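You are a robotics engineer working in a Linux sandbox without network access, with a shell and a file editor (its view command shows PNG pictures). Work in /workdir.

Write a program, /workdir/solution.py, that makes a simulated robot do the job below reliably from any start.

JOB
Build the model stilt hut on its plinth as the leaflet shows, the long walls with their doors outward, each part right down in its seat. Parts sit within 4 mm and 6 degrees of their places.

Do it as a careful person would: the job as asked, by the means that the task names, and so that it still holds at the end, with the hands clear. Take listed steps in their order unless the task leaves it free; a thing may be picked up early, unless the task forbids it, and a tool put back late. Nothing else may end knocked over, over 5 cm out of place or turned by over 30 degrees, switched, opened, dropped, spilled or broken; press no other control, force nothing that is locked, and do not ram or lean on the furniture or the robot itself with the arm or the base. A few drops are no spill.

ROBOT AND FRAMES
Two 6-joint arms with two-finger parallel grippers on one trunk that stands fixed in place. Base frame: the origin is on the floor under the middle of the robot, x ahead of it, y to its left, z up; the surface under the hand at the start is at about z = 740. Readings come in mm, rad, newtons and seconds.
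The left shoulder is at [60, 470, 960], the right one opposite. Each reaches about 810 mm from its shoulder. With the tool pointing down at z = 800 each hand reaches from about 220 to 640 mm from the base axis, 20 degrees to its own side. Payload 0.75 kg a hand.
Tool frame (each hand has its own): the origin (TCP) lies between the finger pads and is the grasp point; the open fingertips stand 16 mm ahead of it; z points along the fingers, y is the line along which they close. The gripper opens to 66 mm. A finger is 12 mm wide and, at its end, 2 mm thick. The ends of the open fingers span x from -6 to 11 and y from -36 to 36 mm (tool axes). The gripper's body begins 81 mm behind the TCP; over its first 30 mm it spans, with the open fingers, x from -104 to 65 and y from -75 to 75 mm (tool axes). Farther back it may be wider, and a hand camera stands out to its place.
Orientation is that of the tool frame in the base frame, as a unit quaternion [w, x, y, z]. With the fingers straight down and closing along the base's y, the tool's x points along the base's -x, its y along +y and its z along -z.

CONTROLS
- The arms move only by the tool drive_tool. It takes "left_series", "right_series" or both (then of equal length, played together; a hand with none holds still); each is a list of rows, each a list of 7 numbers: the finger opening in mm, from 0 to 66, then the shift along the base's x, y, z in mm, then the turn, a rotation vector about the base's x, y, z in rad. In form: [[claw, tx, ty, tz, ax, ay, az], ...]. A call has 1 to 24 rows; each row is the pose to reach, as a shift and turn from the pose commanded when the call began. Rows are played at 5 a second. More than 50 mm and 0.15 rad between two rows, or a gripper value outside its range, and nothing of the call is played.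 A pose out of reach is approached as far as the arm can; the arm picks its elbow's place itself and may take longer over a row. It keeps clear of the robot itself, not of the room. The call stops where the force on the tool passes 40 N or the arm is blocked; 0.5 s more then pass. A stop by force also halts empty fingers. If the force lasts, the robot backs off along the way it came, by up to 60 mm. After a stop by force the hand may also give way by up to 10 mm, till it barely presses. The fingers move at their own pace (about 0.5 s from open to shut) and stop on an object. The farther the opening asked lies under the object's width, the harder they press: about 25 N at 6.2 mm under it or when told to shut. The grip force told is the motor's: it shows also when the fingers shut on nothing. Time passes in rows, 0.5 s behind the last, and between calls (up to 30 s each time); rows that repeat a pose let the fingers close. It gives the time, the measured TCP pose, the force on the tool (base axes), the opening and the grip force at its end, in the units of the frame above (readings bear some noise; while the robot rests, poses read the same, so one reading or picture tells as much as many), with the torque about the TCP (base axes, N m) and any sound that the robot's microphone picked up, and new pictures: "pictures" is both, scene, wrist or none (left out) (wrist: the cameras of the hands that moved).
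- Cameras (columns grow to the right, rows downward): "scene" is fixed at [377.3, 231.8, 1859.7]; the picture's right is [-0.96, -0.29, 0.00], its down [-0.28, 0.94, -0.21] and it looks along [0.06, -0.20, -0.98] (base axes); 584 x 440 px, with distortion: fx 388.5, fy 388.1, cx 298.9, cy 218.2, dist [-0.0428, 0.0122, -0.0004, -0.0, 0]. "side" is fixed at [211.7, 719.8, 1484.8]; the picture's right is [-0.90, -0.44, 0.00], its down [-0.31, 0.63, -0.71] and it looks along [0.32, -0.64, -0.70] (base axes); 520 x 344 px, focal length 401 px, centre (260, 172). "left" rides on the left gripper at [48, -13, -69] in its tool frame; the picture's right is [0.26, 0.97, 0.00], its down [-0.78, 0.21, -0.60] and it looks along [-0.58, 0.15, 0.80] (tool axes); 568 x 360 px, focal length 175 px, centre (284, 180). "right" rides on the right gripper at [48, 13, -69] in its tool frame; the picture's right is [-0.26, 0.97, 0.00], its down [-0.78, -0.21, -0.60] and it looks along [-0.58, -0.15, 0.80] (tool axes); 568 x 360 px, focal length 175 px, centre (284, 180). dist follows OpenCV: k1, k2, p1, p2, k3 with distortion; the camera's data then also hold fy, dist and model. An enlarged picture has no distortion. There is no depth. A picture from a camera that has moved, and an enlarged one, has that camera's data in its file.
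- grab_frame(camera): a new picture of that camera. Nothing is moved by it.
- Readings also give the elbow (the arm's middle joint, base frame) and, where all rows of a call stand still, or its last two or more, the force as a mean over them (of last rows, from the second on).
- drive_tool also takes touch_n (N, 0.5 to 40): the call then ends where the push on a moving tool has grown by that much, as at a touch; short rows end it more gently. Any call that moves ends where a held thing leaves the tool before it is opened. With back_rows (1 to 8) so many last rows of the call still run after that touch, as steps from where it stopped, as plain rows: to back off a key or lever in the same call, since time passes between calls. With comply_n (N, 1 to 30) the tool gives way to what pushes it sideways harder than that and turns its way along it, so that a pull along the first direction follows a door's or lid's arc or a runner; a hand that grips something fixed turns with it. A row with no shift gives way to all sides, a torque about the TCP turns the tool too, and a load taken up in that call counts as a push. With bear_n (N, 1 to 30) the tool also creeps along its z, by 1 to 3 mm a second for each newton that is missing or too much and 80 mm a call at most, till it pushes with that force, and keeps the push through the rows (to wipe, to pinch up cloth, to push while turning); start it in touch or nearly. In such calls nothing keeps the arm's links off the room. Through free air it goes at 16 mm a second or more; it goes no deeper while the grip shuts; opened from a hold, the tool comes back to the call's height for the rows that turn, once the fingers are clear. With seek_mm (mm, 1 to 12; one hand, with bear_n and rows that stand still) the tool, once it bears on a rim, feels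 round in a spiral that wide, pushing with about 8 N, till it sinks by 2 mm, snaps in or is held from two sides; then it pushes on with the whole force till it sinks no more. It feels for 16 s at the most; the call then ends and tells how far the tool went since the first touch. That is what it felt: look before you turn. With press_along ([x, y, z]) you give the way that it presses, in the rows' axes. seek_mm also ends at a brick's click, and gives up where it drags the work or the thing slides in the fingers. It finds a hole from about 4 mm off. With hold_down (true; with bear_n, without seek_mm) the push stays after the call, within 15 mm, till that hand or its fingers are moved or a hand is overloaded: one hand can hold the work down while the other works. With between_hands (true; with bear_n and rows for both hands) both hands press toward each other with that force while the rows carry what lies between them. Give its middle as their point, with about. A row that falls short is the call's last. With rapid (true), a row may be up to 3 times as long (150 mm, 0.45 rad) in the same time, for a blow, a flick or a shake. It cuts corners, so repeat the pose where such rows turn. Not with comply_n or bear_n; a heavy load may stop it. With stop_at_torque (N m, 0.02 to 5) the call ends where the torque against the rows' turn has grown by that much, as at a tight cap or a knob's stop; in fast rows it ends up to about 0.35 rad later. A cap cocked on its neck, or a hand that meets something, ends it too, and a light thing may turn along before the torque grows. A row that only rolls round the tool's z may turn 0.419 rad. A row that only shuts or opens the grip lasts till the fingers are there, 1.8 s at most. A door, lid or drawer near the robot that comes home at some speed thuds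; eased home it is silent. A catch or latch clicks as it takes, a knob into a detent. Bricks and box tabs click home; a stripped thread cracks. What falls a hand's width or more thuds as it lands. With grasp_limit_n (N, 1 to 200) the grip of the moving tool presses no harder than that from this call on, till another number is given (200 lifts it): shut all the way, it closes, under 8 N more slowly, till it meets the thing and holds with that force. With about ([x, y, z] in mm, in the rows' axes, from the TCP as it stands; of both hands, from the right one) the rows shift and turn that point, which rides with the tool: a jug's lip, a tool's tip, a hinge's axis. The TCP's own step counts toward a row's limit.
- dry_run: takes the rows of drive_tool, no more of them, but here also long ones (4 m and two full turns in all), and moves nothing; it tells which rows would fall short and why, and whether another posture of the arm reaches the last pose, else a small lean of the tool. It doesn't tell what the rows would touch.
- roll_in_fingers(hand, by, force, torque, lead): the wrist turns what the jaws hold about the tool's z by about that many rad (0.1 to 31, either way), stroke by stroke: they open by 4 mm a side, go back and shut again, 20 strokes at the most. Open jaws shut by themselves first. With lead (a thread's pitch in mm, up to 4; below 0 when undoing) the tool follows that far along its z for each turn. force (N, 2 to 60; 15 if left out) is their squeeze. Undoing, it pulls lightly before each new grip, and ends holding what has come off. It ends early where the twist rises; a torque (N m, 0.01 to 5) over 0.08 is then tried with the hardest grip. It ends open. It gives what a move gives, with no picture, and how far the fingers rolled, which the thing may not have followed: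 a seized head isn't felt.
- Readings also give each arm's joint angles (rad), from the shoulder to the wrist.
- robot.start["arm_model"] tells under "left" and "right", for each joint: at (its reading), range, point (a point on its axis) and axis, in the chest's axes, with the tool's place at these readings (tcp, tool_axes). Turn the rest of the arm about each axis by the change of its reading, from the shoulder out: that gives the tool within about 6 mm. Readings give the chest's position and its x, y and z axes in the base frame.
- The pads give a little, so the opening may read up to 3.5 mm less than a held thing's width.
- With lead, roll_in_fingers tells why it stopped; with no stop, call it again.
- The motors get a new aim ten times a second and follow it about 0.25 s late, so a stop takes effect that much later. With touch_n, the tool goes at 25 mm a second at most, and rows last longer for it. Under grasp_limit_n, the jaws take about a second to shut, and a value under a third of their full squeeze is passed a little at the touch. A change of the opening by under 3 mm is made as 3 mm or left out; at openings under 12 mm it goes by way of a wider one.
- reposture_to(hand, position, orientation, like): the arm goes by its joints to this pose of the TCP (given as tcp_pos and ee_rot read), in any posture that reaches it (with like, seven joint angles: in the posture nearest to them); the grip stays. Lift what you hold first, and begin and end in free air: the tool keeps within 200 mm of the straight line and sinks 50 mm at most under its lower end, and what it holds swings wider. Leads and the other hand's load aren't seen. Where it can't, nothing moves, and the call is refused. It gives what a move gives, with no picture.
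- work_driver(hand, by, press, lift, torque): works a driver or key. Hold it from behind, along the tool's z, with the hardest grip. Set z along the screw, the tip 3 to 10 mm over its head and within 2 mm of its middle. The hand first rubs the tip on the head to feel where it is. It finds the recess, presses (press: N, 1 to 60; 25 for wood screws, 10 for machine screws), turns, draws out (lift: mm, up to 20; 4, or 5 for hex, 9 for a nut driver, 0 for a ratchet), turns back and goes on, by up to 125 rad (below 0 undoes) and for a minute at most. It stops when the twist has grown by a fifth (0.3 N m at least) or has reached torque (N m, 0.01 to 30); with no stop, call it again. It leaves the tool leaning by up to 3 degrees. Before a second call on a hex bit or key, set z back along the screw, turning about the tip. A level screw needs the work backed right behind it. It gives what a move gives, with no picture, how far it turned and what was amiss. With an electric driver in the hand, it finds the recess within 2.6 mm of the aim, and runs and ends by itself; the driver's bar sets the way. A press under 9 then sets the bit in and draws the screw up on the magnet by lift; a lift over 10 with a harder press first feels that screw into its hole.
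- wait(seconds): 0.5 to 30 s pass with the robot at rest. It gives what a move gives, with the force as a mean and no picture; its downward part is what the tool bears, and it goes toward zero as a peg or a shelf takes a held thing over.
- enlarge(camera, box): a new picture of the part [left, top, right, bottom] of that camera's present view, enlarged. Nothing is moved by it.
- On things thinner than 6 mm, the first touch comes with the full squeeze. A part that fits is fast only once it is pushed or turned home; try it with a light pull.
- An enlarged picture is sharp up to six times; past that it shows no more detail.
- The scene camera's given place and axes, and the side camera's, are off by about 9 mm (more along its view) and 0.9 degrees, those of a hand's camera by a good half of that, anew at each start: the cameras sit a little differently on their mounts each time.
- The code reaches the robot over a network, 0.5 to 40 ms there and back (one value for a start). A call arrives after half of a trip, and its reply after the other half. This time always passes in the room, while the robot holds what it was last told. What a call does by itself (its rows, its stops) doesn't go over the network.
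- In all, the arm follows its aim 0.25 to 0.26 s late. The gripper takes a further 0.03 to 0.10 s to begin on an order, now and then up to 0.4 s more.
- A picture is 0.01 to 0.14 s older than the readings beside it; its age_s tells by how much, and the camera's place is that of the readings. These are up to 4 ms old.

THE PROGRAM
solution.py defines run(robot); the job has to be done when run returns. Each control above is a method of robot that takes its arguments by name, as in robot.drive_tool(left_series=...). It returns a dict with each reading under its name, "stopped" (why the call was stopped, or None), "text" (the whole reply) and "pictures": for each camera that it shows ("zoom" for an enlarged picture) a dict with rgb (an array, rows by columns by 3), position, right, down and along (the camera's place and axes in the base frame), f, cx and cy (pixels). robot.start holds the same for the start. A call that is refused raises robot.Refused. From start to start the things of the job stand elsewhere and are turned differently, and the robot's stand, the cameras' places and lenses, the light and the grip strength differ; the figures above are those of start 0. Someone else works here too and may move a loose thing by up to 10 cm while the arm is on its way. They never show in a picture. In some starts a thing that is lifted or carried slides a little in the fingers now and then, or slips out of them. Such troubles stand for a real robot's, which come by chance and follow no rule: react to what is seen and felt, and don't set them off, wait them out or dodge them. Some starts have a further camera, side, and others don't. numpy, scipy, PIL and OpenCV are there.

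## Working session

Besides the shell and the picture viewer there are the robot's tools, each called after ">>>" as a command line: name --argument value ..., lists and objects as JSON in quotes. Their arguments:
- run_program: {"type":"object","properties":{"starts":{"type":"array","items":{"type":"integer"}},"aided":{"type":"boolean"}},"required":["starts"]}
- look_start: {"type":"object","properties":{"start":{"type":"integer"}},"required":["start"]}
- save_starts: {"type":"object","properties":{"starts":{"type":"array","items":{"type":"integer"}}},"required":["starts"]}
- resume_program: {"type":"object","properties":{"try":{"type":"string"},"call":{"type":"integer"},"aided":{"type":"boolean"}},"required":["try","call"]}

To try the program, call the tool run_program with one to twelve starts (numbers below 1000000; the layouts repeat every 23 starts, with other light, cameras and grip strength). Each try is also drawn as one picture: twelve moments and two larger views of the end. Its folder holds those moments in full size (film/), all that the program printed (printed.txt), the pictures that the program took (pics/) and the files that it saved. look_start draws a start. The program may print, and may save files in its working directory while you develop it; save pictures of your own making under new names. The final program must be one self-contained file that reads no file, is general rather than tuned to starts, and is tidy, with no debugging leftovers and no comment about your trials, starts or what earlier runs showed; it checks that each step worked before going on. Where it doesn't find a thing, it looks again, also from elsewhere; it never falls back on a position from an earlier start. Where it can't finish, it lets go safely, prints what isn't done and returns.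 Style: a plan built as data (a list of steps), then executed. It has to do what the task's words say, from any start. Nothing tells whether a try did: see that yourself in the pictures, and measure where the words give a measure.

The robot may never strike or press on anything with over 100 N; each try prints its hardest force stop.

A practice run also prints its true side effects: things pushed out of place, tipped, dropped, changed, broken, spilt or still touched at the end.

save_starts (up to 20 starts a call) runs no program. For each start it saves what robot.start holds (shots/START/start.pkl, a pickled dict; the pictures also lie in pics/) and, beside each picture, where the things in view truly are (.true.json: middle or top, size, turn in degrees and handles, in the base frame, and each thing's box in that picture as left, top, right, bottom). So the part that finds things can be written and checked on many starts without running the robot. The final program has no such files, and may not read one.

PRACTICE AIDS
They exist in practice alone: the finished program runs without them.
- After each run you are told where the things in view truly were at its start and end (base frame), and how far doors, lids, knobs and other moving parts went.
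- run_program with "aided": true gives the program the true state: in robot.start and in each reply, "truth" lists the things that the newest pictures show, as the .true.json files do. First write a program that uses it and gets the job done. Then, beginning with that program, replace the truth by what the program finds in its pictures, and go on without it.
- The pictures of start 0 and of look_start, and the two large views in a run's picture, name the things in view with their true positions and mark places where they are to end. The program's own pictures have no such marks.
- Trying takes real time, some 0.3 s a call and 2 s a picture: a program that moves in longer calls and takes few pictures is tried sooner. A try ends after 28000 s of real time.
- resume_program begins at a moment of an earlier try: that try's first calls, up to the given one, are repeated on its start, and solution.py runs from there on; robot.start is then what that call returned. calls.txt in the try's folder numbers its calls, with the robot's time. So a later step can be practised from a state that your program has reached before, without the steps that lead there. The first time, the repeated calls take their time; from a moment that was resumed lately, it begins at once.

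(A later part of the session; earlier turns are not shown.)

```bash
cd /workdir && cat dev/build.py dev/head.txt; cat dev/m1_math.py dev/m2_solid.py; sed -n 1,120p dev/m6_arm.py
```

```text
"concatenates the modules into one self-contained file"
import re,glob,sys
parts=[]
for f in sorted(glob.glob('/workdir/dev/m[0-9]*_*.py'),key=lambda f:int(re.search(r'/m(\d+)_',f).group(1))):
    lines=[l for l in open(f).read().split('\n') if not re.match(r'from m\d+_\w+ import \*',l) and not l.rstrip().endswith('# dev')]
    parts.append('\n'.join(lines).strip('\n'))
head=open('/workdir/dev/head.txt').read()
open(sys.argv[1] if len(sys.argv)>1 else '/workdir/solution.py','w').write(head+'\n\n\n'.join(parts)+'\n')
"""Builds the model stilt hut on its plinth, in the order of the leaflet.

The kit's shapes are fitted to the pictures, which gives a map of the table, the true poses of the hands and the way
a part sits in the fingers. The plan (make_plan) is a list of steps. Each step checks its own result and, after any
trouble, is begun again from a fresh look at the table.
"""
import collections
import functools
import itertools
import math

import cv2
import numpy as np
from scipy.spatial import ConvexHull
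from scipy.spatial.transform import Rotation

# ---------------------------------------------------------------- poses

UP = np.array([0.0, 0.0, 1.0])
DEG = math.pi / 180


def rot(vector):
    return cv2.Rodrigues(np.asarray(vector, float))[0]


def rot_y(angle):
    c, s = math.cos(angle), math.sin(angle)
    return np.array([[c, 0, s], [0, 1.0, 0], [-s, 0, c]])


def rot_z(angle):
    c, s = math.cos(angle), math.sin(angle)
    return np.array([[c, -s, 0], [s, c, 0], [0, 0, 1.0]])


def rot_vector(matrix):
    return Rotation.from_matrix(matrix).as_rotvec()


def pose(position=(0, 0, 0), rotation=np.eye(3)):
    m = np.eye(4)
    m[:3, :3], m[:3, 3] = rotation, position
    return m


def upright(x, y, z, yaw=0.0):
    return pose((x, y, z), rot_z(yaw))


def inverse(m):
    return pose(-m[:3, :3].T @ m[:3, 3], m[:3, :3].T)


def apply(m, points):
    return np.asarray(points, float) @ m[:3, :3].T + m[:3, 3]


def placed(poses, points):
    """Points in each of many poses."""
    return points @ poses[..., :3, :3].swapaxes(-1, -2) + poses[..., None, :3, 3]


def shifted(m, shift):
    return pose(m[:3, 3] + shift, m[:3, :3])


def nudge(twist):
    return pose(twist[:3], rot(twist[3:]))


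def twist_between(a, b):
    """The twist, in a's own axes, that takes pose a to pose b."""
    d = inverse(a) @ b
    return np.r_[d[:3, 3], rot_vector(d[:3, :3])]


def gap_between(a, b):
    """The shift and turn, in base axes, that take pose a to pose b."""
    return np.r_[b[:3, 3] - a[:3, 3], rot_vector(b[:3, :3] @ a[:3, :3].T)]


def blend(a, b, share):
    gap = gap_between(a, b) * share
    return pose(a[:3, 3] + gap[:3], rot(gap[3:]) @ a[:3, :3])


def yaw_of(m):
    return math.atan2(m[1, 0] - m[0, 1], m[0, 0] + m[1, 1])


def lean_of(m):
    return math.acos(min(1.0, max(-1.0, m[2, 2])))


def wrap(angle):
    return (angle + math.pi) % (2 * math.pi) - math.pi


def norm(v):
    return float(np.linalg.norm(v))


def unit(v):
    return v / (np.linalg.norm(v, axis=-1, keepdims=True) + 1e-12)


def spread(shift, turn, rise=None, lean=None):
    """Covariance of a pose: sideways mm, degrees about z, mm along z, degrees of lean."""
    rise = shift if rise is None else rise
    lean = turn if lean is None else lean
    return np.diag(np.square([shift, shift, rise, lean * DEG, lean * DEG, turn * DEG]))


def carried(covariance, m):
    """The covariance of a pose, given in the axes of a frame that lies at m in it."""
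    adjoint = np.kron(np.eye(2), m[:3, :3])
    adjoint[:3, 3:] = np.cross(m[:3, 3], m[:3, :3].T).T
    return adjoint @ covariance @ adjoint.T


class Frame:
    """A pose that rides on another."""

    def __init__(self, local, parent=None):
        self.local, self.parent = local, parent

    @property
    def world(self):
        return self.local if self.parent is None else self.parent.world @ self.local

    def rides_on(self, other):
        return self is other or (self.parent is not None and self.parent.rides_on(other))

    def attach(self, parent):
        world = self.world
        self.parent = parent
        self.local = world if parent is None else inverse(parent.world) @ world
from m1_math import *
# ---------------------------------------------------------------- shapes

COLOURS = dict(
    table=(165, 172, 176), sand=(210, 186, 139), water=(121, 172, 190), peg=(201, 163, 115),
    dark=(77, 60, 51), deck=(186, 145, 95), rack=(172, 128, 90), wall=(128, 90, 65),
    rib=(160, 120, 80), white=(237, 234, 232), red=(167, 79, 54), blue=(62, 115, 160),
    green=(55, 125, 70), pane=(70, 80, 92), frame=(150, 62, 58), hole=(48, 38, 26), black=(30, 29, 30),
    paper=(190, 187, 180), shaded=(160, 158, 156))
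MATERIALS = list(COLOURS)
UNKNOWN = -1


class Solid:
    """A convex body skinned over rings of corners; of a round one only the outline shows, and a thin one is given a berth."""

    def __init__(self, rings, material, round_=False, paint=False, drawn=True, berth=0.0):
        rings = np.asarray(rings, float)
        k, n = rings.shape[:2]
        self.corners = rings.reshape(-1, 3)
        self.material, self.paint, self.round, self.berth = MATERIALS.index(material), paint, round_, berth
        self.middle = self.corners.mean(0)
        self.radius = np.linalg.norm(self.corners - self.middle, axis=1).max()
        after = np.roll(rings, -1, axis=1)
        sides = np.cross(after[1:] - rings[:-1], rings[1:] - after[:-1]).reshape(-1, 3)
        caps = [np.cross(rings[i], after[i]).sum(0) for i in (0, -1)]
        anchors = np.vstack([(rings[1:] + rings[:-1] + after[1:] + after[:-1]).reshape(-1, 3) / 4,
                             rings[0].mean(0), rings[-1].mean(0)])
        normals = unit(np.vstack([sides, caps]))
        self.normals = normals * np.sign(((anchors - self.middle) * normals).sum(1))[:, None]
        self.offsets = (self.normals * anchors).sum(1)
        bottom, top, edges = (k - 1) * n, (k - 1) * n + 1, []
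        for i, j in itertools.product(range(k), range(n)):
            below = bottom if i == 0 else (i - 1) * n + j
            above = top if i == k - 1 else i * n + j
            if not paint:
                edges.append((rings[i, j], after[i, j], below, above, round_ and 0 < i < k - 1))
                if i < k - 1:
                    edges.append((rings[i, j], rings[i + 1, j], i * n + (j - 1) % n, above, round_))
            elif i == k - 1:
                edges.append((rings[i, j], after[i, j], top, top, False))
        self.edges = [(a, b, self.normals[f], self.normals[g], soft) for a, b, f, g, soft in edges if drawn]


def ring(outline, z):
    return [(x, y, z) for x, y in outline]


def rectangle(x0, x1, y0, y1):
    return [(x0, y0), (x1, y0), (x1, y1), (x0, y1)]


def circle(x, y, diameter, sides=20):
    angles = (np.arange(sides) + 0.5) * 2 * math.pi / sides
    radius = diameter / (1 + math.cos(math.pi / sides))
    return np.c_[x + radius * np.cos(angles), y + radius * np.sin(angles)]


def box(x0, x1, y0, y1, z0, z1, material, **kind):
    outline = rectangle(x0, x1, y0, y1)
    return Solid([ring(outline, z0), ring(outline, z1)], material, **kind)


def turned(x, y, profile, material):
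    return Solid([ring(circle(x, y, d), z) for z, d in profile], material, round_=True)


def patch(outline, z, material):
    return Solid([ring(outline, z - 0.02), ring(outline, z + 0.03)], material, paint=True)


def panel(axis, at, a0, a1, z0, z1, material, layer=1):
    """A painted rectangle on the upright face that lies at this x (axis 0) or y (axis 1)."""
    rings = [[(d, a, z) if axis == 0 else (a, d, z) for a, z in rectangle(a0, a1, z0, z1)]
             for d in (at, at + math.copysign(0.03 * layer, at))]
    return Solid(rings, material, paint=True)


class Shape:
    """Solids together, with their edges cut into short pieces."""

    def __init__(self, solids):
        self.solids = solids
        corners = np.vstack([s.corners for s in solids])
        self.low, self.high = corners.min(0), corners.max(0)
        self.middle = (self.low + self.high) / 2
        self.radius = norm(self.high - self.low) / 2
        self.corners, self.core = corners, solids[0].middle
        massive = [s for s in solids if not s.paint]
        self.centre = np.average([s.middle for s in massive], 0, [ConvexHull(s.corners).volume for s in massive])
        self.hull = ConvexHull(np.vstack([s.corners for s in massive])).equations
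        edges = [(i, *e) for i, s in enumerate(solids) for e in s.edges]
        self.drawn = bool(edges)
        if edges:
            owner, self.first, self.last, left, right, soft = (np.array(c) for c in zip(*edges))
            cuts = np.ceil(np.linalg.norm(self.last - self.first, axis=1) / 8 + 1e-6).astype(int)
            self.edge = np.repeat(np.arange(len(edges)), cuts)
            self.share = np.concatenate([np.arange(c) / c for c in cuts])
            self.step = ((self.last - self.first) / cuts[:, None])[self.edge]
            self.start = self.first[self.edge] + self.share[:, None] * (self.last - self.first)[self.edge]
            self.owner, self.left, self.right, self.soft = (a[self.edge] for a in (owner, left, right, soft))


class Body(Frame):
    def __init__(self, name, shape, local, parent=None, tumbled=False):
        super().__init__(local, parent)
        self.name, self.shape, self.home = name, shape, local
        self.sure, self.tumbled, self.support, self.vote = True, tumbled, 0.0, 0.0

    @property
    def corners(self):
        return apply(self.world, self.shape.corners)

    @property
    def middle(self):
        return apply(self.world, self.shape.middle)
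from m5_find import *
# ---------------------------------------------------------------- one arm

UPPER_ARM, FOREARM, HAND_LENGTH = np.array([59.4, 0, 300]), 300.1, 199.9
LOWEST = np.array([-3.05, -1.815, 0.46, -3.05, -1.83, -3.05])
HIGHEST = np.array([3.05, 1.22, 3.1, 3.05, 2.2, 3.05])
WIDEST = 66.0
STIFFNESS = 1000 * np.array([43.0, 265, 227, 10, 37, 10.4])


def finger_shape(side):
    mirrored = lambda outline, z: [(x, side * y, z) for x, y in outline]
    tip = mirrored(rectangle(-2.6, 7.3, 0.2, 1.75), 16)
    root = [(-16.1, 3.8), (15.9, 2.0), (15.5, 19.2), (-13.3, 19.2)]
    behind = [mirrored(rectangle(-18, 18, 0, 22), -22), mirrored(rectangle(-26, 26, 0, 42), -81)]
    return Shape([Solid([tip, mirrored(root, -24)], "black", round_=True), Solid(behind, "black", drawn=False)])


class Kinematics:
    """Joint angles to tool poses and back, in the frame of the shoulder."""

    def __init__(self, side):
        self.sign = -side

    def links(self, q):
        s = self.sign
        upper = rot_z(s * q[0]) @ rot_y(q[1])
        fore = upper @ rot_y(q[2])
        wrist = fore @ rot_z(s * q[3])
        tool = wrist @ rot_y(q[4]) @ rot_z(s * q[5])
        elbow = upper @ UPPER_ARM
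        centre = elbow + FOREARM * fore[:, 2]
        axes = np.array([s * UP, upper[:, 1], upper[:, 1], s * fore[:, 2], wrist[:, 1], s * tool[:, 2]])
        return pose(centre + HAND_LENGTH * tool[:, 2], tool), axes, np.array([0 * UP, 0 * UP, elbow, centre, centre, centre])

    def forward(self, q):
        return self.links(q)[0]

    def jacobian(self, q):
        tool, axes, pivots = self.links(q)
        return np.vstack([np.cross(axes, tool[:3, 3] - pivots).T, axes.T])

    def loads(self, q):
        """The moment of the arm's weight about each joint, as the hand's weight times so many millimetres."""
        tool, axes, pivots = self.links(q)
        levers = 0.6 * (pivots[3] - pivots) + (pivots[3] + tool[:3, 3]) / 2 - pivots
        levers[:2] += 0.5 * pivots[2]
        return axes[:, 1] * levers[:, 0] - axes[:, 0] * levers[:, 1]

    def backward(self, tools):
        """Joint angles for tool poses (... x 4 x 4); out of reach, the elbow's lies under its range."""
        centre = tools[..., :3, 3] - HAND_LENGTH * tools[..., :3, 2]
        upper, crook = norm(UPPER_ARM), math.atan2(UPPER_ARM[0], UPPER_ARM[2])
        cosine = (np.square(centre).sum(-1) - upper ** 2 - FOREARM ** 2) / (2 * upper * FOREARM)
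        bend = np.arccos(np.clip(cosine, -1, 1))
        swing = np.arctan2(centre[..., 1], centre[..., 0])
        lift = (np.arctan2(np.hypot(centre[..., 0], centre[..., 1]), centre[..., 2])
                - np.arctan2(FOREARM * np.sin(bend), upper + FOREARM * np.cos(bend)) - crook)
        c, s, pitch = np.cos(swing), np.sin(swing), lift + bend + crook
        fore = np.stack([np.stack([c * np.cos(pitch), s * np.cos(pitch), -np.sin(pitch)], -1), np.stack([-s, c, 0 * c], -1),
                         np.stack([c * np.sin(pitch), s * np.sin(pitch), np.cos(pitch)], -1)], -2)
        w = fore @ tools[..., :3, :3]
        return np.stack([self.sign * swing, lift, bend + crook, self.sign * np.arctan2(w[..., 1, 2], w[..., 0, 2]),
                         np.arccos(np.clip(w[..., 2, 2], -1, 1)), self.sign * np.arctan2(w[..., 2, 1], -w[..., 2, 0])], -1)


class Calibration:
    """The true joint zeros, shoulder pose and camera mount, fitted to where the hand camera saw itself."""

    SPREAD = np.r_[[0.008] * 3, [0.03] * 3, 14, 14, 1.5, 0.005, 0.005, 0.009, [5.0] * 3, [0.007] * 3]

    def __init__(self, kinematics, shoulder, mount):
        self.kinematics, self.given_shoulder, self.given_mount = kinematics, shoulder, mount
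        self.sightings, self.covariance = [], np.diag(self.SPREAD ** 2)
        self.adopt(np.zeros(18))

    def adopt(self, errors):
        self.errors, self.zero = errors, errors[:6]
        self.shoulder, self.mount = self.given_shoulder @ nudge(errors[6:12]), self.given_mount @ nudge(errors[12:])

    def tool(self, q):
        return self.shoulder @ self.kinematics.forward(q + self.zero)

    def joints(self, tools):
        return self.kinematics.backward(inverse(self.shoulder) @ tools) - self.zero

    def camera(self, q):
        """The camera's pose and how its twist depends on the errors; for q None, its pose on the tool."""
        if q is None:
            return self.mount, np.eye(18)[12:]
        tool, axes, pivots = self.kinematics.links(q + self.zero)
        camera = tool @ self.mount
        turning = lambda axes, pivots: np.c_[np.cross(axes, camera[:3, 3] - pivots) @ camera[:3, :3], axes @ camera[:3, :3]]
        slope = np.vstack([turning(axes, pivots), np.c_[camera[:3, :3], np.zeros((3, 3))], turning(np.eye(3), 0), np.eye(6)])
        return self.shoulder @ camera, slope.T

    def doubt(self, q):
        slope = self.camera(q)[1]
        return slope @ self.covariance @ slope.T

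    def learn(self, q, seen, covariance):
        self.sightings = self.sightings[:8] + self.sightings[8:][-40:] + [(q, seen, np.linalg.inv(covariance))]
        for rounds in range(3):
            information = np.diag(self.SPREAD ** -2.0)
            pull = -information @ self.errors
            for q, seen, weight in self.sightings:
                camera, slope = self.camera(q)
                miss = twist_between(camera, seen)
                weight = weight / (1 + miss @ weight @ miss / 20 * (rounds > 0))
                information, pull = information + slope.T @ weight @ slope, pull + slope.T @ weight @ miss
            self.covariance = np.linalg.inv(information)
            self.adopt(self.errors + self.covariance @ pull)


class Slack:
    """How far each joint's command has to lead it, either way, before it moves.

    Sag and friction grow with a joint's load; the rest is learnt on the way, as six middles and six half widths."""

    SAG, FRICTION = np.array([0, -23.5, -20, -70, -50, 0]) / 1e6, np.array([0, 13.5, 11, 0, 0, 0]) / 1e6
```

```bash
cd /workdir && cat dev/m4_vision.py
```

```text
from m2_solid import *
# ---------------------------------------------------------------- fitting shapes to pictures

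DARK_LEVEL = 20.0
PALETTE = np.array(list(COLOURS.values()), float)


class Shot:
    """A picture without distortion and the frame of the camera that took it."""

    def __init__(self, picture, frame):
        self.frame, self.rgb = frame, picture["rgb"]
        self.f, self.centre = picture["f"], np.array([picture["cx"], picture["cy"]]) - 0.5
        self.size = np.array(self.rgb.shape[1::-1])
        self.slopes = {}

    def pixels(self, points):
        """Pixels of points given in the camera's own axes."""
        return self.centre + self.f * points[..., :2] / np.maximum(points[..., 2:], 1e-3)

    def project(self, points):
        return self.pixels(apply(inverse(self.frame.world), points))

    def rays(self, pixels):
        return np.c_[(pixels - self.centre) / self.f, np.ones(len(pixels))]

    def on_level(self, pixels, z):
        camera = self.frame.world
        rays = self.rays(np.atleast_2d(pixels)) @ camera[:3, :3].T
        return camera[:3, 3] + rays * ((z - camera[2, 3]) / rays[:, 2])[:, None]

    def holds(self, pixels, margin=0.0):
        return ((pixels >= margin) & (pixels <= self.size - 1 - margin)).all(-1)

    def slope(self, blur):
        """The change of tone along the columns and along the rows, and the brightness."""
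        if blur not in self.slopes:
            soft = cv2.GaussianBlur(self.rgb.astype(np.float32), (0, 0), blur) + DARK_LEVEL
            gain = (1.2 + 2.0 * blur) / 8
            self.slopes[blur] = [cv2.Sobel(soft, -1, dx, 1 - dx, scale=gain) / soft for dx in (1, 0)]
            self.slopes[blur].append(cv2.cvtColor(soft, cv2.COLOR_RGB2GRAY))
        return self.slopes[blur]


def look_up(image, pixels):
    grid = pixels.astype(np.float32)
    return cv2.remap(image, grid[..., 0], grid[..., 1], cv2.INTER_LINEAR, borderMode=cv2.BORDER_CONSTANT)


class Hits:
    """What the rays through some pixels meet first."""

    def __init__(self, shot, bodies, pixels):
        count, camera = len(pixels), shot.frame.world
        rays = shot.rays(pixels)
        heading = unit(rays)
        self.depth, self.normal = np.full(count, np.inf), np.zeros((count, 3))
        self.body, self.solid, self.material = (np.full(count, UNKNOWN) for _ in range(3))
        self.round, self.drawn = np.zeros(count, bool), np.ones(count, bool)
        for b, body in enumerate(bodies):
            world = body.world
            eye = inverse(world) @ camera
            near = self.toward(heading @ eye[:3, :3].T, eye[:3, 3], body.shape)
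            if not len(near):
                continue
            local = rays[near] @ eye[:3, :3].T
            local_heading = unit(local)
            for s, solid in enumerate(body.shape.solids):
                some = self.toward(local_heading, eye[:3, 3], solid)
                if not len(some):
                    continue
                rate = local[some] @ solid.normals.T
                at = (solid.offsets - solid.normals @ eye[:3, 3]) / np.where(abs(rate) < 1e-12, 1e-12, rate)
                entries = np.where(rate < 0, at, -np.inf)
                face, entry = entries.argmax(1), entries.max(1)
                hit = (entry > 0) & (entry < np.where(rate >= 0, at, np.inf).min(1)) & (entry < self.depth[near[some]])
                rows = near[some[hit]]
                self.depth[rows], self.body[rows], self.solid[rows] = entry[hit], b, s
                self.material[rows], self.round[rows], self.drawn[rows] = solid.material, solid.round, bool(solid.edges)
                self.normal[rows] = solid.normals[face[hit]] @ world[:3, :3].T
        light = 0.63 + 0.37 * self.normal[:, 2]
        self.tone = np.log(PALETTE[self.material] * light[:, None] + DARK_LEVEL)

    @staticmethod
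    def toward(heading, eye, thing):
        way = thing.middle - eye
        clear = way @ way - thing.radius ** 2
        return np.flatnonzero(heading @ way > math.sqrt(clear)) if clear > 0 else np.arange(len(heading))


class Outline:
    """Points on the visible edges of some bodies, with the change of tone expected across each."""

    def __init__(self, shot, bodies, others=(), spacing=4.0):
        self.shot, self.bodies = shot, list(bodies)
        camera = shot.frame.world
        columns = [self.sample(b, body, camera, spacing) for b, body in enumerate(self.bodies) if body.shape.drawn]
        body, solid, piece, along, local, seen, across = (np.concatenate(c) for c in zip(*columns))
        pixel, count = shot.pixels(seen), len(body)
        hits = Hits(shot, self.bodies + [o for o in others if o not in self.bodies],
                    np.vstack([pixel - 1.5 * across, pixel + 1.5 * across]))
        a, b = slice(0, count), slice(count, None)
        slack = 0.6 + 8 * seen[:, 2] / shot.f
        own = [(hits.body[i] == body) & (hits.solid[i] == solid) for i in (a, b)]
        hidden = [~mine & (hits.depth[i] < seen[:, 2] - slack) for mine, i in zip(own, (a, b))]
        alike = hits.material[a] == hits.material[b]
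        flush = ((hits.normal[a] * hits.normal[b]).sum(1) > 0.9) & alike
        keep = (own[0] | own[1]) & ~hidden[0] & ~hidden[1] & ~flush & hits.drawn[a] & hits.drawn[b]
        known = (hits.material[a] != UNKNOWN) & (hits.material[b] != UNKNOWN)
        change = hits.tone[b] - hits.tone[a]
        colour = np.log(PALETTE[hits.material[b]] / PALETTE[hits.material[a]])
        contrast = np.maximum(3 * np.linalg.norm(colour - colour.mean(1, keepdims=True), axis=1),
                              np.minimum(np.linalg.norm(change, axis=1), np.linalg.norm(colour, axis=1)))
        signed = known & ~alike & (contrast > 0.7)
        keep &= ~(known & (np.maximum(PALETTE[hits.material[a], 0], PALETTE[hits.material[b], 0]) < 80) & (hits.body[a] != hits.body[b]))
        self.body, self.piece, self.along, self.local = body[keep], piece[keep], along[keep], local[keep]
        self.seen, self.pixel, self.across = seen[keep], pixel[keep], across[keep]
        self.change, self.signed = change[keep], signed[keep]
        self.weight = np.where(signed, 1.0, np.where(alike, 0.4, 0.6))[keep]

    def sample(self, index, body, camera, spacing):
        shape, shot = body.shape, self.shot
        view = inverse(camera) @ body.world
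        way = inverse(view)[:3, 3] - shape.start
        left, right = (way * shape.left).sum(1) > 0, (way * shape.right).sum(1) > 0
        pieces = np.flatnonzero(np.where(shape.soft, left != right, left | right))
        first, last = apply(view, shape.start[pieces]), apply(view, shape.start[pieces] + shape.step[pieces])
        p, q = shot.pixels(first), shot.pixels(last)
        inside = (first[:, 2] > 8) & (last[:, 2] > 8) & (shot.holds(p) | shot.holds(q))
        pieces, run = pieces[inside], (q - p)[inside]
        length = np.linalg.norm(run, axis=1)
        ends = np.cumsum(length)
        marks = np.arange(spacing / 2, ends[-1] if len(ends) else 0, spacing)
        which = np.searchsorted(ends, marks)
        along = 1 - (ends[which] - marks) / length[which]
        piece = pieces[which]
        local = shape.start[piece] + along[:, None] * shape.step[piece]
        seen = apply(view, local)
        across = unit(run[which])[:, ::-1] * (1, -1)
        keep = shot.holds(shot.pixels(seen), 3)
        return [c[keep] for c in (np.full(len(piece), index), shape.owner[piece], piece, along, local, seen, across)]

    def motion(self, free):
        """How each point moves in the picture with the twists of the free frames: points x 2 x twists."""
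        camera, count = self.shot.frame.world, len(self.body)
        x, y, z = self.seen.T
        lens = self.shot.f / z[:, None, None] * np.stack([np.c_[np.ones(count), np.zeros(count), -x / z],
                                                          np.c_[np.zeros(count), np.ones(count), -y / z]], 1)
        out = np.zeros((count, 2, 6 * len(free)))
        for i, frame in enumerate(free):
            sign = np.array([int(b.rides_on(frame)) - int(self.shot.frame.rides_on(frame)) for b in self.bodies])
            rows = np.flatnonzero(sign[self.body])
            if len(rows):
                view = inverse(frame.world) @ camera
                shift = sign[self.body[rows], None, None] * lens[rows] @ view[:3, :3].T
                out[rows, :, 6 * i:6 * i + 3] = shift
                out[rows, :, 6 * i + 3:6 * i + 6] = np.cross(apply(view, self.seen[rows])[:, None], shift)
        return out

    def response(self, pixels, blur, rows=slice(None)):
        """How much the picture at these pixels (points x tries x 2) looks like each point's edge."""
        by_column, by_row, _ = self.shot.slope(blur)
        across = self.across[rows, None].astype(np.float32)
        step = look_up(by_column, pixels), look_up(by_row, pixels)
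        change = step[0] * across[..., :1] + step[1] * across[..., 1:]
        askew = step[0] * across[..., 1:] - step[1] * across[..., :1]
        size2 = np.einsum("ijk,ijk->ij", change, change) + 1e-9
        size = np.sqrt(size2) * (size2 / (size2 + np.einsum("ijk,ijk->ij", askew, askew))) ** 2
        stress = lambda c: c - 0.6 * c.mean(-1, keepdims=True)
        stressed = stress(change)
        match = np.einsum("ijk,ik->ij", stressed, unit(stress(self.change[rows])).astype(np.float32))
        match /= np.sqrt(np.einsum("ijk,ijk->ij", stressed, stressed)) + 1e-9
        return size * np.where(self.signed[rows, None], np.clip(0.35 + 0.75 * match, 0, 1) ** 2, 1.0)

    def find_edges(self, reach):
        """Notes the likeliest edges across each point, within reach pixels."""
        offsets = np.arange(-reach - 1, reach + 2, dtype=float)
        self.offset, self.strength = np.zeros((len(self.body), 3)), np.zeros((len(self.body), 3))
        if not len(self.body):
            return
        pixels = self.pixel[:, None] + offsets[:, None] * self.across[:, None]
        relative = self.response(pixels, 0.9)
        step = relative * look_up(self.shot.slope(0.9)[2], pixels)
        before, at, after = step[:, :-2], step[:, 1:-1], step[:, 2:]
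        peaks = np.where((at > before) & (at >= after), relative[:, 1:-1], 0)
        best = np.argsort(-peaks, axis=1)[:, :3]
        before, at, after, peaks = (np.take_along_axis(v, best, 1) for v in (before, at, after, peaks))
        between = 0.5 * (after - before) / (2 * at - before - after + 1e-9)
        self.offset = offsets[1:-1][best] + np.clip(between, -0.5, 0.5)
        self.strength = saturate(peaks) * np.sqrt(peaks / (peaks[:, :1] + 1e-9))


def saturate(response):
    return response ** 2 / (response ** 2 + 0.1 ** 2)


class Fit:
    """Moves the free frames (frame: covariance of its present pose) till the bodies' edges lie on the pictures'."""

    NOISE = 2.5

    def __init__(self, views, free, others=(), spacing=4.0):
        self.views, self.others, self.spacing = views, list(others), spacing
        self.free = list(free)
        self.origin = [f.local.copy() for f in self.free]
        self.prior = np.zeros((6 * len(free),) * 2)
        for i, frame in enumerate(self.free):
            self.prior[6 * i:6 * i + 6, 6 * i:6 * i + 6] = np.linalg.inv(free[frame])
        self.information, self.outlines = self.prior, []

    def moved(self):
        return np.concatenate([twist_between(o, f.local) for o, f in zip(self.origin, self.free)] + [[]])

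    def move(self, twists):
        for frame, twist in zip(self.free, twists.reshape(-1, 6)):
            frame.local = frame.local @ nudge(twist)

    def trace(self, spacing):
        outlines = [Outline(shot, bodies, self.others, spacing) for shot, bodies in self.views]
        return [o for o in outlines if len(o.body)]

    def search(self, blurs=(6.0, 3.0), tries=700, points=260):
        """Tries many poses drawn from the prior, drawing nearer to the best ones."""
        random = np.random.default_rng(0)
        outlines = self.trace(2 * self.spacing)
        total = sum(len(o.body) for o in outlines)
        if total < 10:
            return self
        rows = [np.flatnonzero(random.random(len(o.body)) < points * o.weight / (0.7 * total)) for o in outlines]
        sets = [(o, r, o.motion(self.free)[r]) for o, r in zip(outlines, rows) if len(r)]
        root, moved = np.linalg.cholesky(np.linalg.inv(self.prior)), self.moved()
        mean, cover = np.linalg.solve(root, moved), np.eye(len(root))
        for blur in np.repeat(blurs, 3):
            draws = random.multivariate_normal(mean, cover, tries, method="cholesky")
            draws[0] = mean
            twists = draws @ root.T - moved
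            score = -0.002 * points * np.square(draws).sum(1)
            for o, r, motion in sets:
                pixels = o.pixel[r, None] + (motion @ twists.T).transpose(0, 2, 1)
                response = o.response(pixels, float(blur), r)
                score += o.weight[r] @ (response / (response + 0.25))
            best = draws[np.argsort(-score)[:tries // 20]]
            mean, cover = best[:tries // 100].mean(0), 0.85 * np.cov(best.T) + 0.15 * cover
        self.move(root @ mean - moved)
        return self

    def settle(self, reaches=(10, 4)):
        """Pulls the edges onto the nearest like edges of the pictures, ever more choosily."""
        for reach in reaches:
            self.outlines = self.trace(self.spacing)
            if not self.outlines:
                break
            for o in self.outlines:
                o.find_edges(reach)
            slope = np.vstack([np.einsum("ij,ijk->ik", o.across, o.motion(self.free)) for o in self.outlines])
            offset, strength, weight = (np.concatenate([getattr(o, a) for o in self.outlines])
                                        for a in ("offset", "strength", "weight"))
            moved, twists = self.moved(), np.zeros(slope.shape[1])
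            for width in np.geomspace(max(reach / 2, 1.0), max(reach / 8, 0.9), 9):
                error = offset - (slope @ twists)[:, None]
                belief = strength * np.exp(-0.5 * (error / width) ** 2)
                belief *= (weight / (belief.sum(1) + 0.15) / self.NOISE ** 2)[:, None]
                self.information = self.prior + slope.T @ (slope * belief.sum(1)[:, None])
                twists = np.linalg.solve(self.information, slope.T @ (belief * offset).sum(1) - self.prior @ moved)
            self.move(twists)
            error = offset - (slope @ twists)[:, None]
            found = np.minimum(1, 1.25 * (strength * np.exp(-0.5 * (error / 1.3) ** 2)).max(1))
            for o, part in zip(self.outlines, np.split(found, np.cumsum([len(o.body) for o in self.outlines]))):
                o.found = part
        return self

    def support(self, *bodies):
        """The share of these bodies' edges that the pictures show, and the number of points behind it."""
        found = total = 0.0
        for o in self.outlines:
            weight = o.weight ** 2 * np.array([b in bodies for b in o.bodies])[o.body]
            found, total = found + weight @ o.found, total + weight.sum()
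        return found / (total + 1e-9), total

    def covariance(self, frame):
        i = 6 * self.free.index(frame)
        return np.linalg.inv(self.information)[i:i + 6, i:i + 6]

    def evidence(self, frame, floor):
        """The pose of a free frame and its covariance as the pictures alone give them, no surer than the floor."""
        i = 6 * self.free.index(frame)
        both, prior = np.linalg.inv(self.covariance(frame)), self.prior[i:i + 6, i:i + 6]
        covariance = np.linalg.inv(both - 0.999 * prior)
        return frame.local @ nudge(covariance @ prior @ self.moved()[i:i + 6] * 0.999), covariance + floor
```

```bash
cd /workdir && cat dev/m5_find.py
```

```text
from m3_kit import *
from m4_vision import *
# ---------------------------------------------------------------- finding things in a picture

GLARE = 243.0


def camera_pose(picture):
    axes = np.array([picture["right"], picture["down"], picture["along"]]).T
    return pose(picture["position"], Rotation.from_matrix(axes).as_matrix())


def stitch(whole, tiles):
    """One large picture from enlarged parts of a view, no brighter than they or the whole view, which fills in where they glare."""
    f = max(tile["f"] for tile in tiles)
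    spans = [(np.array([[0, 0], t["rgb"].shape[1::-1]]) - (t["cx"], t["cy"])) * f / t["f"] for t in tiles]
    low, high = np.floor(np.min(spans, (0, 1))), np.ceil(np.max(spans, (0, 1)))
    size = tuple(int(n) for n in high - low)

    def lay(picture, layer):
        scale = f / picture["f"]
        shift = -low - 0.5 - scale * (np.array([picture["cx"], picture["cy"]]) - 0.5)
        return cv2.warpAffine(layer, np.c_[scale * np.eye(2), shift], size, flags=cv2.INTER_CUBIC)

    guide = lay(whole, whole["rgb"])
    rgb, best, gains = guide.astype(np.float32), np.zeros(size[::-1], np.uint8), []
    for tile in tiles:
        rows, columns = np.indices(tile["rgb"].shape[:2])
        depth = np.minimum(np.minimum(rows, rows[::-1]), np.minimum(columns, columns[:, ::-1]))
        laid, inner = lay(tile, tile["rgb"]), lay(tile, np.clip(depth - 2, 0, 255).astype(np.uint8))
        given, own = guide[inner > 0][::5], laid[inner > 0][::5] + 0.5
        fair = (given[:, 1] > 40) & (given.max(1) < GLARE) & (own.max(1) < GLARE)
        fair &= given[:, 1] >= np.median(given[fair, 1]) if fair.any() else False
        gains.append(np.median(given[fair] / own[fair], axis=0) if fair.any() else np.ones(3))
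        given, own = guide[inner > best], laid[inner > best]
        glare = np.clip((own - GLARE) / 8, 0, 1)
        rgb[inner > best] = own * gains[-1] + glare * np.maximum(given - own * gains[-1], 0)
        best = np.maximum(best, inner)
    rgb /= max(np.median(gains, axis=0).min(), 1)
    return dict(rgb=np.clip(rgb, 0, 255).astype(np.uint8), f=f, cx=-low[0], cy=-low[1])


def tint_of(colour):
    """Redness, blueness and brightness, as logarithms."""
    log = np.log(np.asarray(colour, np.float32) + DARK_LEVEL)
    return np.stack([log[..., 0] - log[..., 1], log[..., 2] - log[..., 1], log[..., 1]], -1)


def misfit(gap, width, shade, shine):
    """The squared size of a difference of tints, where so much shade and shine cost nothing."""
    too_far = np.maximum(0, np.maximum(gap[..., 2] - shine, -gap[..., 2] - shade))
    return (gap[..., 0] ** 2 + gap[..., 1] ** 2) / width ** 2 + (too_far / 0.06) ** 2


def hue_vote(shot, body, others):
    """From -1 to 1: whether the pixels that a body would cover have its hue rather than that of what lies behind it."""
    others = [other for other in others if other is not body]
    columns, rows = np.mgrid[3:shot.size[0]:6, 3:shot.size[1]:6].reshape(2, -1)
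    with_it, without = (Hits(shot, bodies, np.c_[columns, rows]) for bodies in ([body] + others, others))
    colours = cv2.blur(shot.rgb, (3, 3))[rows, columns]
    seen, own, behind = (tint_of(c)[:, :2] for c in (colours, PALETTE[with_it.material], PALETTE[without.material]))
    fair = (colours.max(1) > 45) & (colours.max(1) < 250) & with_it.drawn
    rest = fair & (with_it.body > 0) & (PALETTE[with_it.material].max(1) > 60)
    old = fair & (with_it.body > 0); raw = seen - (np.median((seen - own)[old], axis=0) if old.any() else 0)  # dev
    seen = seen - (np.median((seen - own)[rest], axis=0) * rest.sum() / (rest.sum() + 60) if rest.any() else 0)
    telling = fair & (with_it.body == 0) & (without.material != UNKNOWN) & (np.linalg.norm(own - behind, axis=1) > 0.2)
    votes = np.sign(np.square(seen - behind).sum(1) - np.square(seen - own).sum(1))[telling]
    body.votes = [round(float(np.sign(np.square(s - behind).sum(1) - np.square(s - own).sum(1))[telling].sum() / (len(votes) + 40)), 2) for s in (raw, tint_of(colours)[:, :2])], int(rest.sum())  # dev
    return votes.sum() / (len(votes) + 40)


def wrong_way_up(shot, deck, others):
    """Whether a shot shows plank joints on what is taken for a deck board's underside, or none on what is taken for its top."""
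    top = apply(inverse(deck.world), shot.frame.world[:3, 3])[2] > 0
    pixels = shot.project(apply(deck.world, [(x, y, DECK_TOP * top) for y in (-20, -12, 12, 20) for x in np.arange(-72, 72, 0.5)]))
    in_view = shot.holds(pixels, 2) & (Hits(shot, [deck] + [other for other in others if other is not deck], pixels).body == 0)
    dips = cv2.morphologyEx(np.log(look_up(shot.slope(0.9)[2], pixels[None]) + 1), cv2.MORPH_BLACKHAT, np.ones((1, 9)))
    spans = np.linalg.norm(pixels[23::24] - pixels[::24], axis=1) * in_view.reshape(-1, 24).all(1)
    deepest = dips.reshape(-1, 24).max(1)[spans > max(np.sort(spans)[-17], 10)]
    from tracing import note; note("  planks", top, len(deepest), np.percentile(deepest, [25, 50, 75]).round(3).tolist() if len(deepest) else None)  # dev
    return len(deepest) > 8 and (np.median(deepest) > 0.035) != top


class Tints:
    """How much each pixel of a shot looks like each material, from -1 to 1, judged against the table's colour."""

    def __init__(self, shot, distance):
        self.shot, self.distance, self.maps = shot, distance, {}
        self.step = max(1, round(1.6 * shot.f / distance))
        colours = cv2.resize(shot.rgb, None, fx=1 / self.step, fy=1 / self.step, interpolation=cv2.INTER_AREA).astype(np.float32)
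        tint = tint_of(colours)
        spots = shot.project([(x, y, TABLE_Z) for x in range(320, 800, 10) for y in range(-520, 520, 10)])
        cells = self.cells(spots[shot.holds(spots, 4)], tint.shape)
        v, u = np.indices(tint.shape[:2], np.float32) / tint.shape[1] - 0.4
        terms = np.stack([np.ones_like(u), u, v, u * u, u * v, v * v], -1)
        samples, at, trend = tint[cells], terms[cells], np.zeros((6, 3))
        greyish = (abs(samples[:, :2] - tint_of(PALETTE[0])[:2]).max(1) < 0.13) & (samples[:, 2] > 4.3)
        level = np.median(samples[greyish], axis=0) if greyish.any() else tint_of(PALETTE[0])
        for width in (0.05, 0.035, 0.025, 0.02):
            weight = np.exp(-0.5 * np.square((samples - level - at @ trend) / (width, width, 4 * width)).sum(1))[:, None]
            trend = np.linalg.solve(at.T @ (weight * at) + 0.1 * np.eye(6), at.T @ (weight * (samples - level)))
        self.tint = tint - level - terms @ trend.astype(np.float32)
        self.unlike_table = misfit(self.tint, 0.025, 0.6, 0.05)
        self.open = np.ones(tint.shape[:2], np.float32)
        self.maps[MATERIALS.index("white")] = self.maps[MATERIALS.index("shaded")] = self.whiteness(colours)

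    def cells(self, pixels, shape):
        cells = np.rint((pixels + 0.5) / self.step - 0.5).astype(int)
        return np.clip(cells[..., 1], 0, shape[0] - 1), np.clip(cells[..., 0], 0, shape[1] - 1)

    def whiteness(self, colours):
        """White is brighter than the table or, in the shade, warmer than the table's shadows; in glare it outshines what is near."""
        red, blue, bright = self.tint.transpose(2, 0, 1)
        apart = (red - blue + np.where(bright > 0, 0.6, 0.14) * bright - 0.04) / 0.035
        plain = np.minimum((0.3 - (red - blue) - 0.3 * np.maximum(bright, 0)) / 0.05, (0.12 - abs(red + blue + 0.02)) / 0.04)
        glare, level = np.clip((colours.max(2) - GLARE + 4) / 10, 0, 1), np.where(plain > 0, colours.mean(2), 255)
        outshining = cv2.morphologyEx(level, cv2.MORPH_TOPHAT, np.ones((19, 19))) / 16
        white = (1 - glare) * np.clip(apart, -0.6, 1) + glare * np.clip(outshining - 0.2, 0, 1)
        return np.clip(np.minimum(white, np.minimum(plain, (bright + 0.9) / 0.2)), -1, 1)

    def likeness(self, material):
        if material not in self.maps:
            own = tint_of(PALETTE[material]) - tint_of(PALETTE[0])
            unlike = misfit(self.tint - own, 0.05 + 0.2 * norm(own[:2]), 0.75, 0.2 if PALETTE[material, 1] > 100 else 0.4)
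            self.maps[material] = np.clip(np.minimum(1.2 - unlike / 4, (self.unlike_table - unlike - 1) / 3), -1, 1)
        return self.maps[material]

    def cover(self, bodies, table):
        """Leaves out the pixels that these bodies account for, and trusts those off the table by half."""
        shown, eye = np.zeros(self.open.shape, np.uint8), inverse(self.shot.frame.world)
        solids = [(apply(body.world, solid.corners), solid.material) for body in bodies for solid in body.shape.solids]
        for corners, material in sorted(solids, key=lambda item: item[0][:, 2].max()):
            corners = apply(eye, corners)
            if corners[:, 2].min() > 5:
                cells = np.rint((self.shot.pixels(corners) + 0.5) / self.step - 0.5).astype(np.int32)
                cv2.fillConvexPoly(shown, cv2.convexHull(cells), material)
        pixels = (np.indices(shown.shape)[::-1].reshape(2, -1).T + 0.5) * self.step - 0.5
        ground = apply(inverse(table.world), self.shot.on_level(pixels, TABLE_Z))
        self.open[:] = np.where((abs(ground) < table.shape.high + 5).all(1), 1, 0.5).reshape(shown.shape)
        for material in np.unique(shown[shown > 0]):
            there = shown == material
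            zone = cv2.dilate(there.astype(np.uint8), np.ones((3, 3))) > 0
            usual = np.median(self.tint[there], axis=0)
            width = max(0.04, 2.5 * np.median(np.linalg.norm((self.tint[there] - usual)[:, :2], axis=1)))
            novel = np.clip(misfit(self.tint[zone] - usual, width, 0.8, 0.45) / 3 - 1, 0, 1)
            self.open[zone] = np.minimum(self.open[zone], novel * (MATERIALS[material] not in ("paper", "black")))

    def read(self, materials, pixels):
        """Likeness at pixels (tries x points x 2) to the material of each point; 0 where nothing can be told."""
        rows, columns = self.cells(pixels, self.tint.shape)
        out = np.zeros(rows.shape, np.float32)
        for material in np.unique(materials):
            some = materials == material
            out[:, some] = self.likeness(material)[rows[:, some], columns[:, some]]
        return out * self.open[rows, columns] * self.shot.holds(pixels)

    def patches(self, shape):
        """The middles of the two largest patches of a shape's colour that nothing accounts for."""
        like = cv2.blur(self.likeness(shape.solids[0].material) * self.open * (self.open > 0.5), (3, 3)) > 0.4
        _, _, stats, middles = cv2.connectedComponentsWithStats(cv2.morphologyEx(like.astype(np.uint8), cv2.MORPH_CLOSE, np.ones((5, 5))))
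        areas = stats[1:, cv2.CC_STAT_AREA] * (self.step * self.distance / self.shot.f) ** 2
        return [(middles[1 + i] + 0.5) * self.step - 0.5 for i in np.argsort(-areas)[:2] if areas[i] > max(120, 0.3 * areas.max())]

    def table_pose(self):
        """The pose of the table top, from the near side of the largest patch of its colour."""
        bare = cv2.morphologyEx((self.unlike_table < 3).astype(np.uint8), cv2.MORPH_OPEN, np.ones((3, 3)))
        _, labels, stats, _ = cv2.connectedComponentsWithStats(bare, connectivity=4)
        rows, columns = np.nonzero(labels == 1 + stats[1:, cv2.CC_STAT_AREA].argmax())
        points = self.shot.on_level((np.c_[columns, rows] + 0.5) * self.step - 0.5, TABLE_Z)
        yaw = (cv2.minAreaRect(points[:, :2].astype(np.float32))[2] * DEG + math.pi / 4) % (math.pi / 2) - math.pi / 4

        def rim(axis, outermost):
            flat = points @ rot_z(yaw)
            strips = flat[:, 1 - axis] // 40
            return np.array([strip[outermost(strip[:, axis])] for strip in (flat[strips == s] for s in np.unique(strips))])

        near = rim(0, np.argmin)
        runs = near[len(near) // 3:] - near[:-(len(near) // 3)]
        yaw -= np.median(np.arctan2(runs[:, 0], runs[:, 1]))
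        middle = np.mean([np.median(rim(1, outermost)[:, 1]) for outermost in (np.argmin, np.argmax)])
        return upright(0, 0, TABLE_Z, yaw) @ pose((np.median(rim(0, np.argmin)[:, 0]) + SHAPES["table"].high[0], middle, 0))


class Stamp:
    """The pixels that a body covers in a shot and those just round it, with their materials."""

    def __init__(self, shot, body, others=(), count=500):
        self.anchor = shot.project(apply(body.world, body.shape.core))
        corners = shot.project(apply(body.world, body.shape.corners))
        low, high = corners.min(0), corners.max(0)
        pitch = math.sqrt(cv2.contourArea(cv2.convexHull(corners.astype(np.float32))) / count * 2.5) + 1e-3
        pitch = max(pitch, (high - low).max() / 60)
        grid = np.stack(np.meshgrid(*(np.arange(a - 2.2 * pitch, b + 2.2 * pitch, pitch) for a, b in zip(low, high))), -1)
        pixels = grid.reshape(-1, 2)
        alone = Hits(shot, [body], pixels)
        hits = Hits(shot, [body] + [o for o in others if o is not body], pixels) if others else alone
        inside = (hits.body == 0) & (shot.holds(pixels) if others else True)
        self.in_view = inside.sum() / ((alone.body == 0).sum() + 1e-9)
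        self.materials = hits.material[inside]
        counts = np.bincount(self.materials, minlength=1)
        self.main, self.weights = counts.argmax(), 1 / np.sqrt(counts[self.materials] + 0.1 * counts.max())
        round_it = cv2.dilate(inside.reshape(grid.shape[:2]).astype(np.uint8), np.ones((3, 3))).ravel() > 0
        self.inner, self.outer = pixels[inside] - self.anchor, pixels[round_it & (hits.material <= 0)] - self.anchor

    def scores(self, tints, anchors):
        """How well the colours fit with the body's middle at these pixels."""
        inner = tints.read(self.materials, anchors[:, None] + self.inner)
        outer = tints.read(np.full(len(self.outer), self.main), anchors[:, None] + self.outer)
        return inner @ self.weights / (self.weights.sum() + 1e-9) - np.maximum(outer, 0).sum(1) / (len(self.outer) + 1e-9)


def likely_poses(tints, kind, rests, spots, count):
    """The poses whose colours fit best, of a thing in any of these resting poses over any of these points."""
    shot, shape, found = tints.shot, SHAPES[kind], []
    promise = cv2.dilate(cv2.blur(tints.likeness(shape.solids[0].material) * tints.open, (3, 3)), np.ones((11, 11)))
    for rest in rests:
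        middle = apply(rest, shape.core)
        points = spots + (0, 0, middle[2] - TABLE_Z)
        anchors = shot.project(points)
        hopeful = (promise[tints.cells(anchors, promise.shape)] > 0.4) & shot.holds(anchors)
        points, anchors = points[hopeful], anchors[hopeful]
        blocks = np.unique(points // (tints.distance / 8.5), axis=0, return_inverse=True)[1].ravel()
        turns = int(np.clip(1.25 * np.linalg.norm((apply(rest, shape.corners) - middle)[:, :2], axis=1).max(), 16, 48)) // 4 * 4
        needed = turns // 2 if kind in TWOFOLD and rest[2, 2] > 0.99 else turns
        for block, turn in itertools.product(np.unique(blocks), range(needed)):
            rows = np.flatnonzero(blocks == block)
            centred = upright(0, 0, 0, 2 * math.pi * turn / turns) @ shifted(rest, -middle)
            stamp = Stamp(shot, Body(kind, shape, shifted(centred, points[rows].mean(0))), count=250)
            scores = stamp.scores(tints, anchors[rows])
            found += [(scores[i], shifted(centred, points[rows[i]])) for i in np.argsort(-scores)[:12] if scores[i] > 0.1]
    return distinct(found, shape, count, 4)


def distinct(scored, shape, count, crowd):
    """So many of the best scored poses, no two alike and no more than a crowd at one spot."""
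    kept = []
    for _, place in sorted(scored, key=lambda item: -item[0]):
        rivals = [other for other in kept if norm(apply(other, shape.core) - apply(place, shape.core)) < 0.4 * shape.radius]
        if len(rivals) < crowd and all(norm(other[:3, :3] - place[:3, :3]) > 0.7 for other in rivals):
            kept.append(place)
            if len(kept) == count:
                break
    return kept


def tumbled_poses(tints, kind, relief, count):
    """The poses whose colours fit best, of a thing that leans or lies at any angle on a relief."""
    shot, shape, random = tints.shot, SHAPES[kind], np.random.default_rng(0)
    shifts = np.mgrid[-12:13:3, -12:13:3].reshape(2, -1).T * shot.f / tints.distance

    def let_down(rotation, pixel):
        points, level = (shape.start - shape.centre) @ rotation.T, TABLE_Z + 25
        for _ in range(2):
            level += relief.lift(shot.on_level(pixel, level) + points - 3 * unit(points * (1, 1, 0)), 0, 0)
        return pose(shot.on_level(pixel, level)[0] - rotation @ shape.centre, rotation)

    def tried(rotation, pixel):
        stamp = Stamp(shot, Body(kind, shape, let_down(rotation, pixel)), count=200)
        scores = stamp.scores(tints, stamp.anchor + shifts)
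        place = let_down(rotation, pixel + shifts[scores.argmax()])
        return scores.max() - relief.overhang(shape, place) / 60, place

    found = [tried(rotation, pixel) for pixel in tints.patches(shape) for rotation in Rotation.random(600, random).as_matrix()]
    for width in (12 * DEG, 6 * DEG):
        found += [tried(rot(turn) @ place[:3, :3], shot.project(apply(place, shape.centre)))
                  for place in distinct(found, shape, count, count) for turn in random.normal(0, width, (20, 3))]
    return distinct(found, shape, count, count)
```

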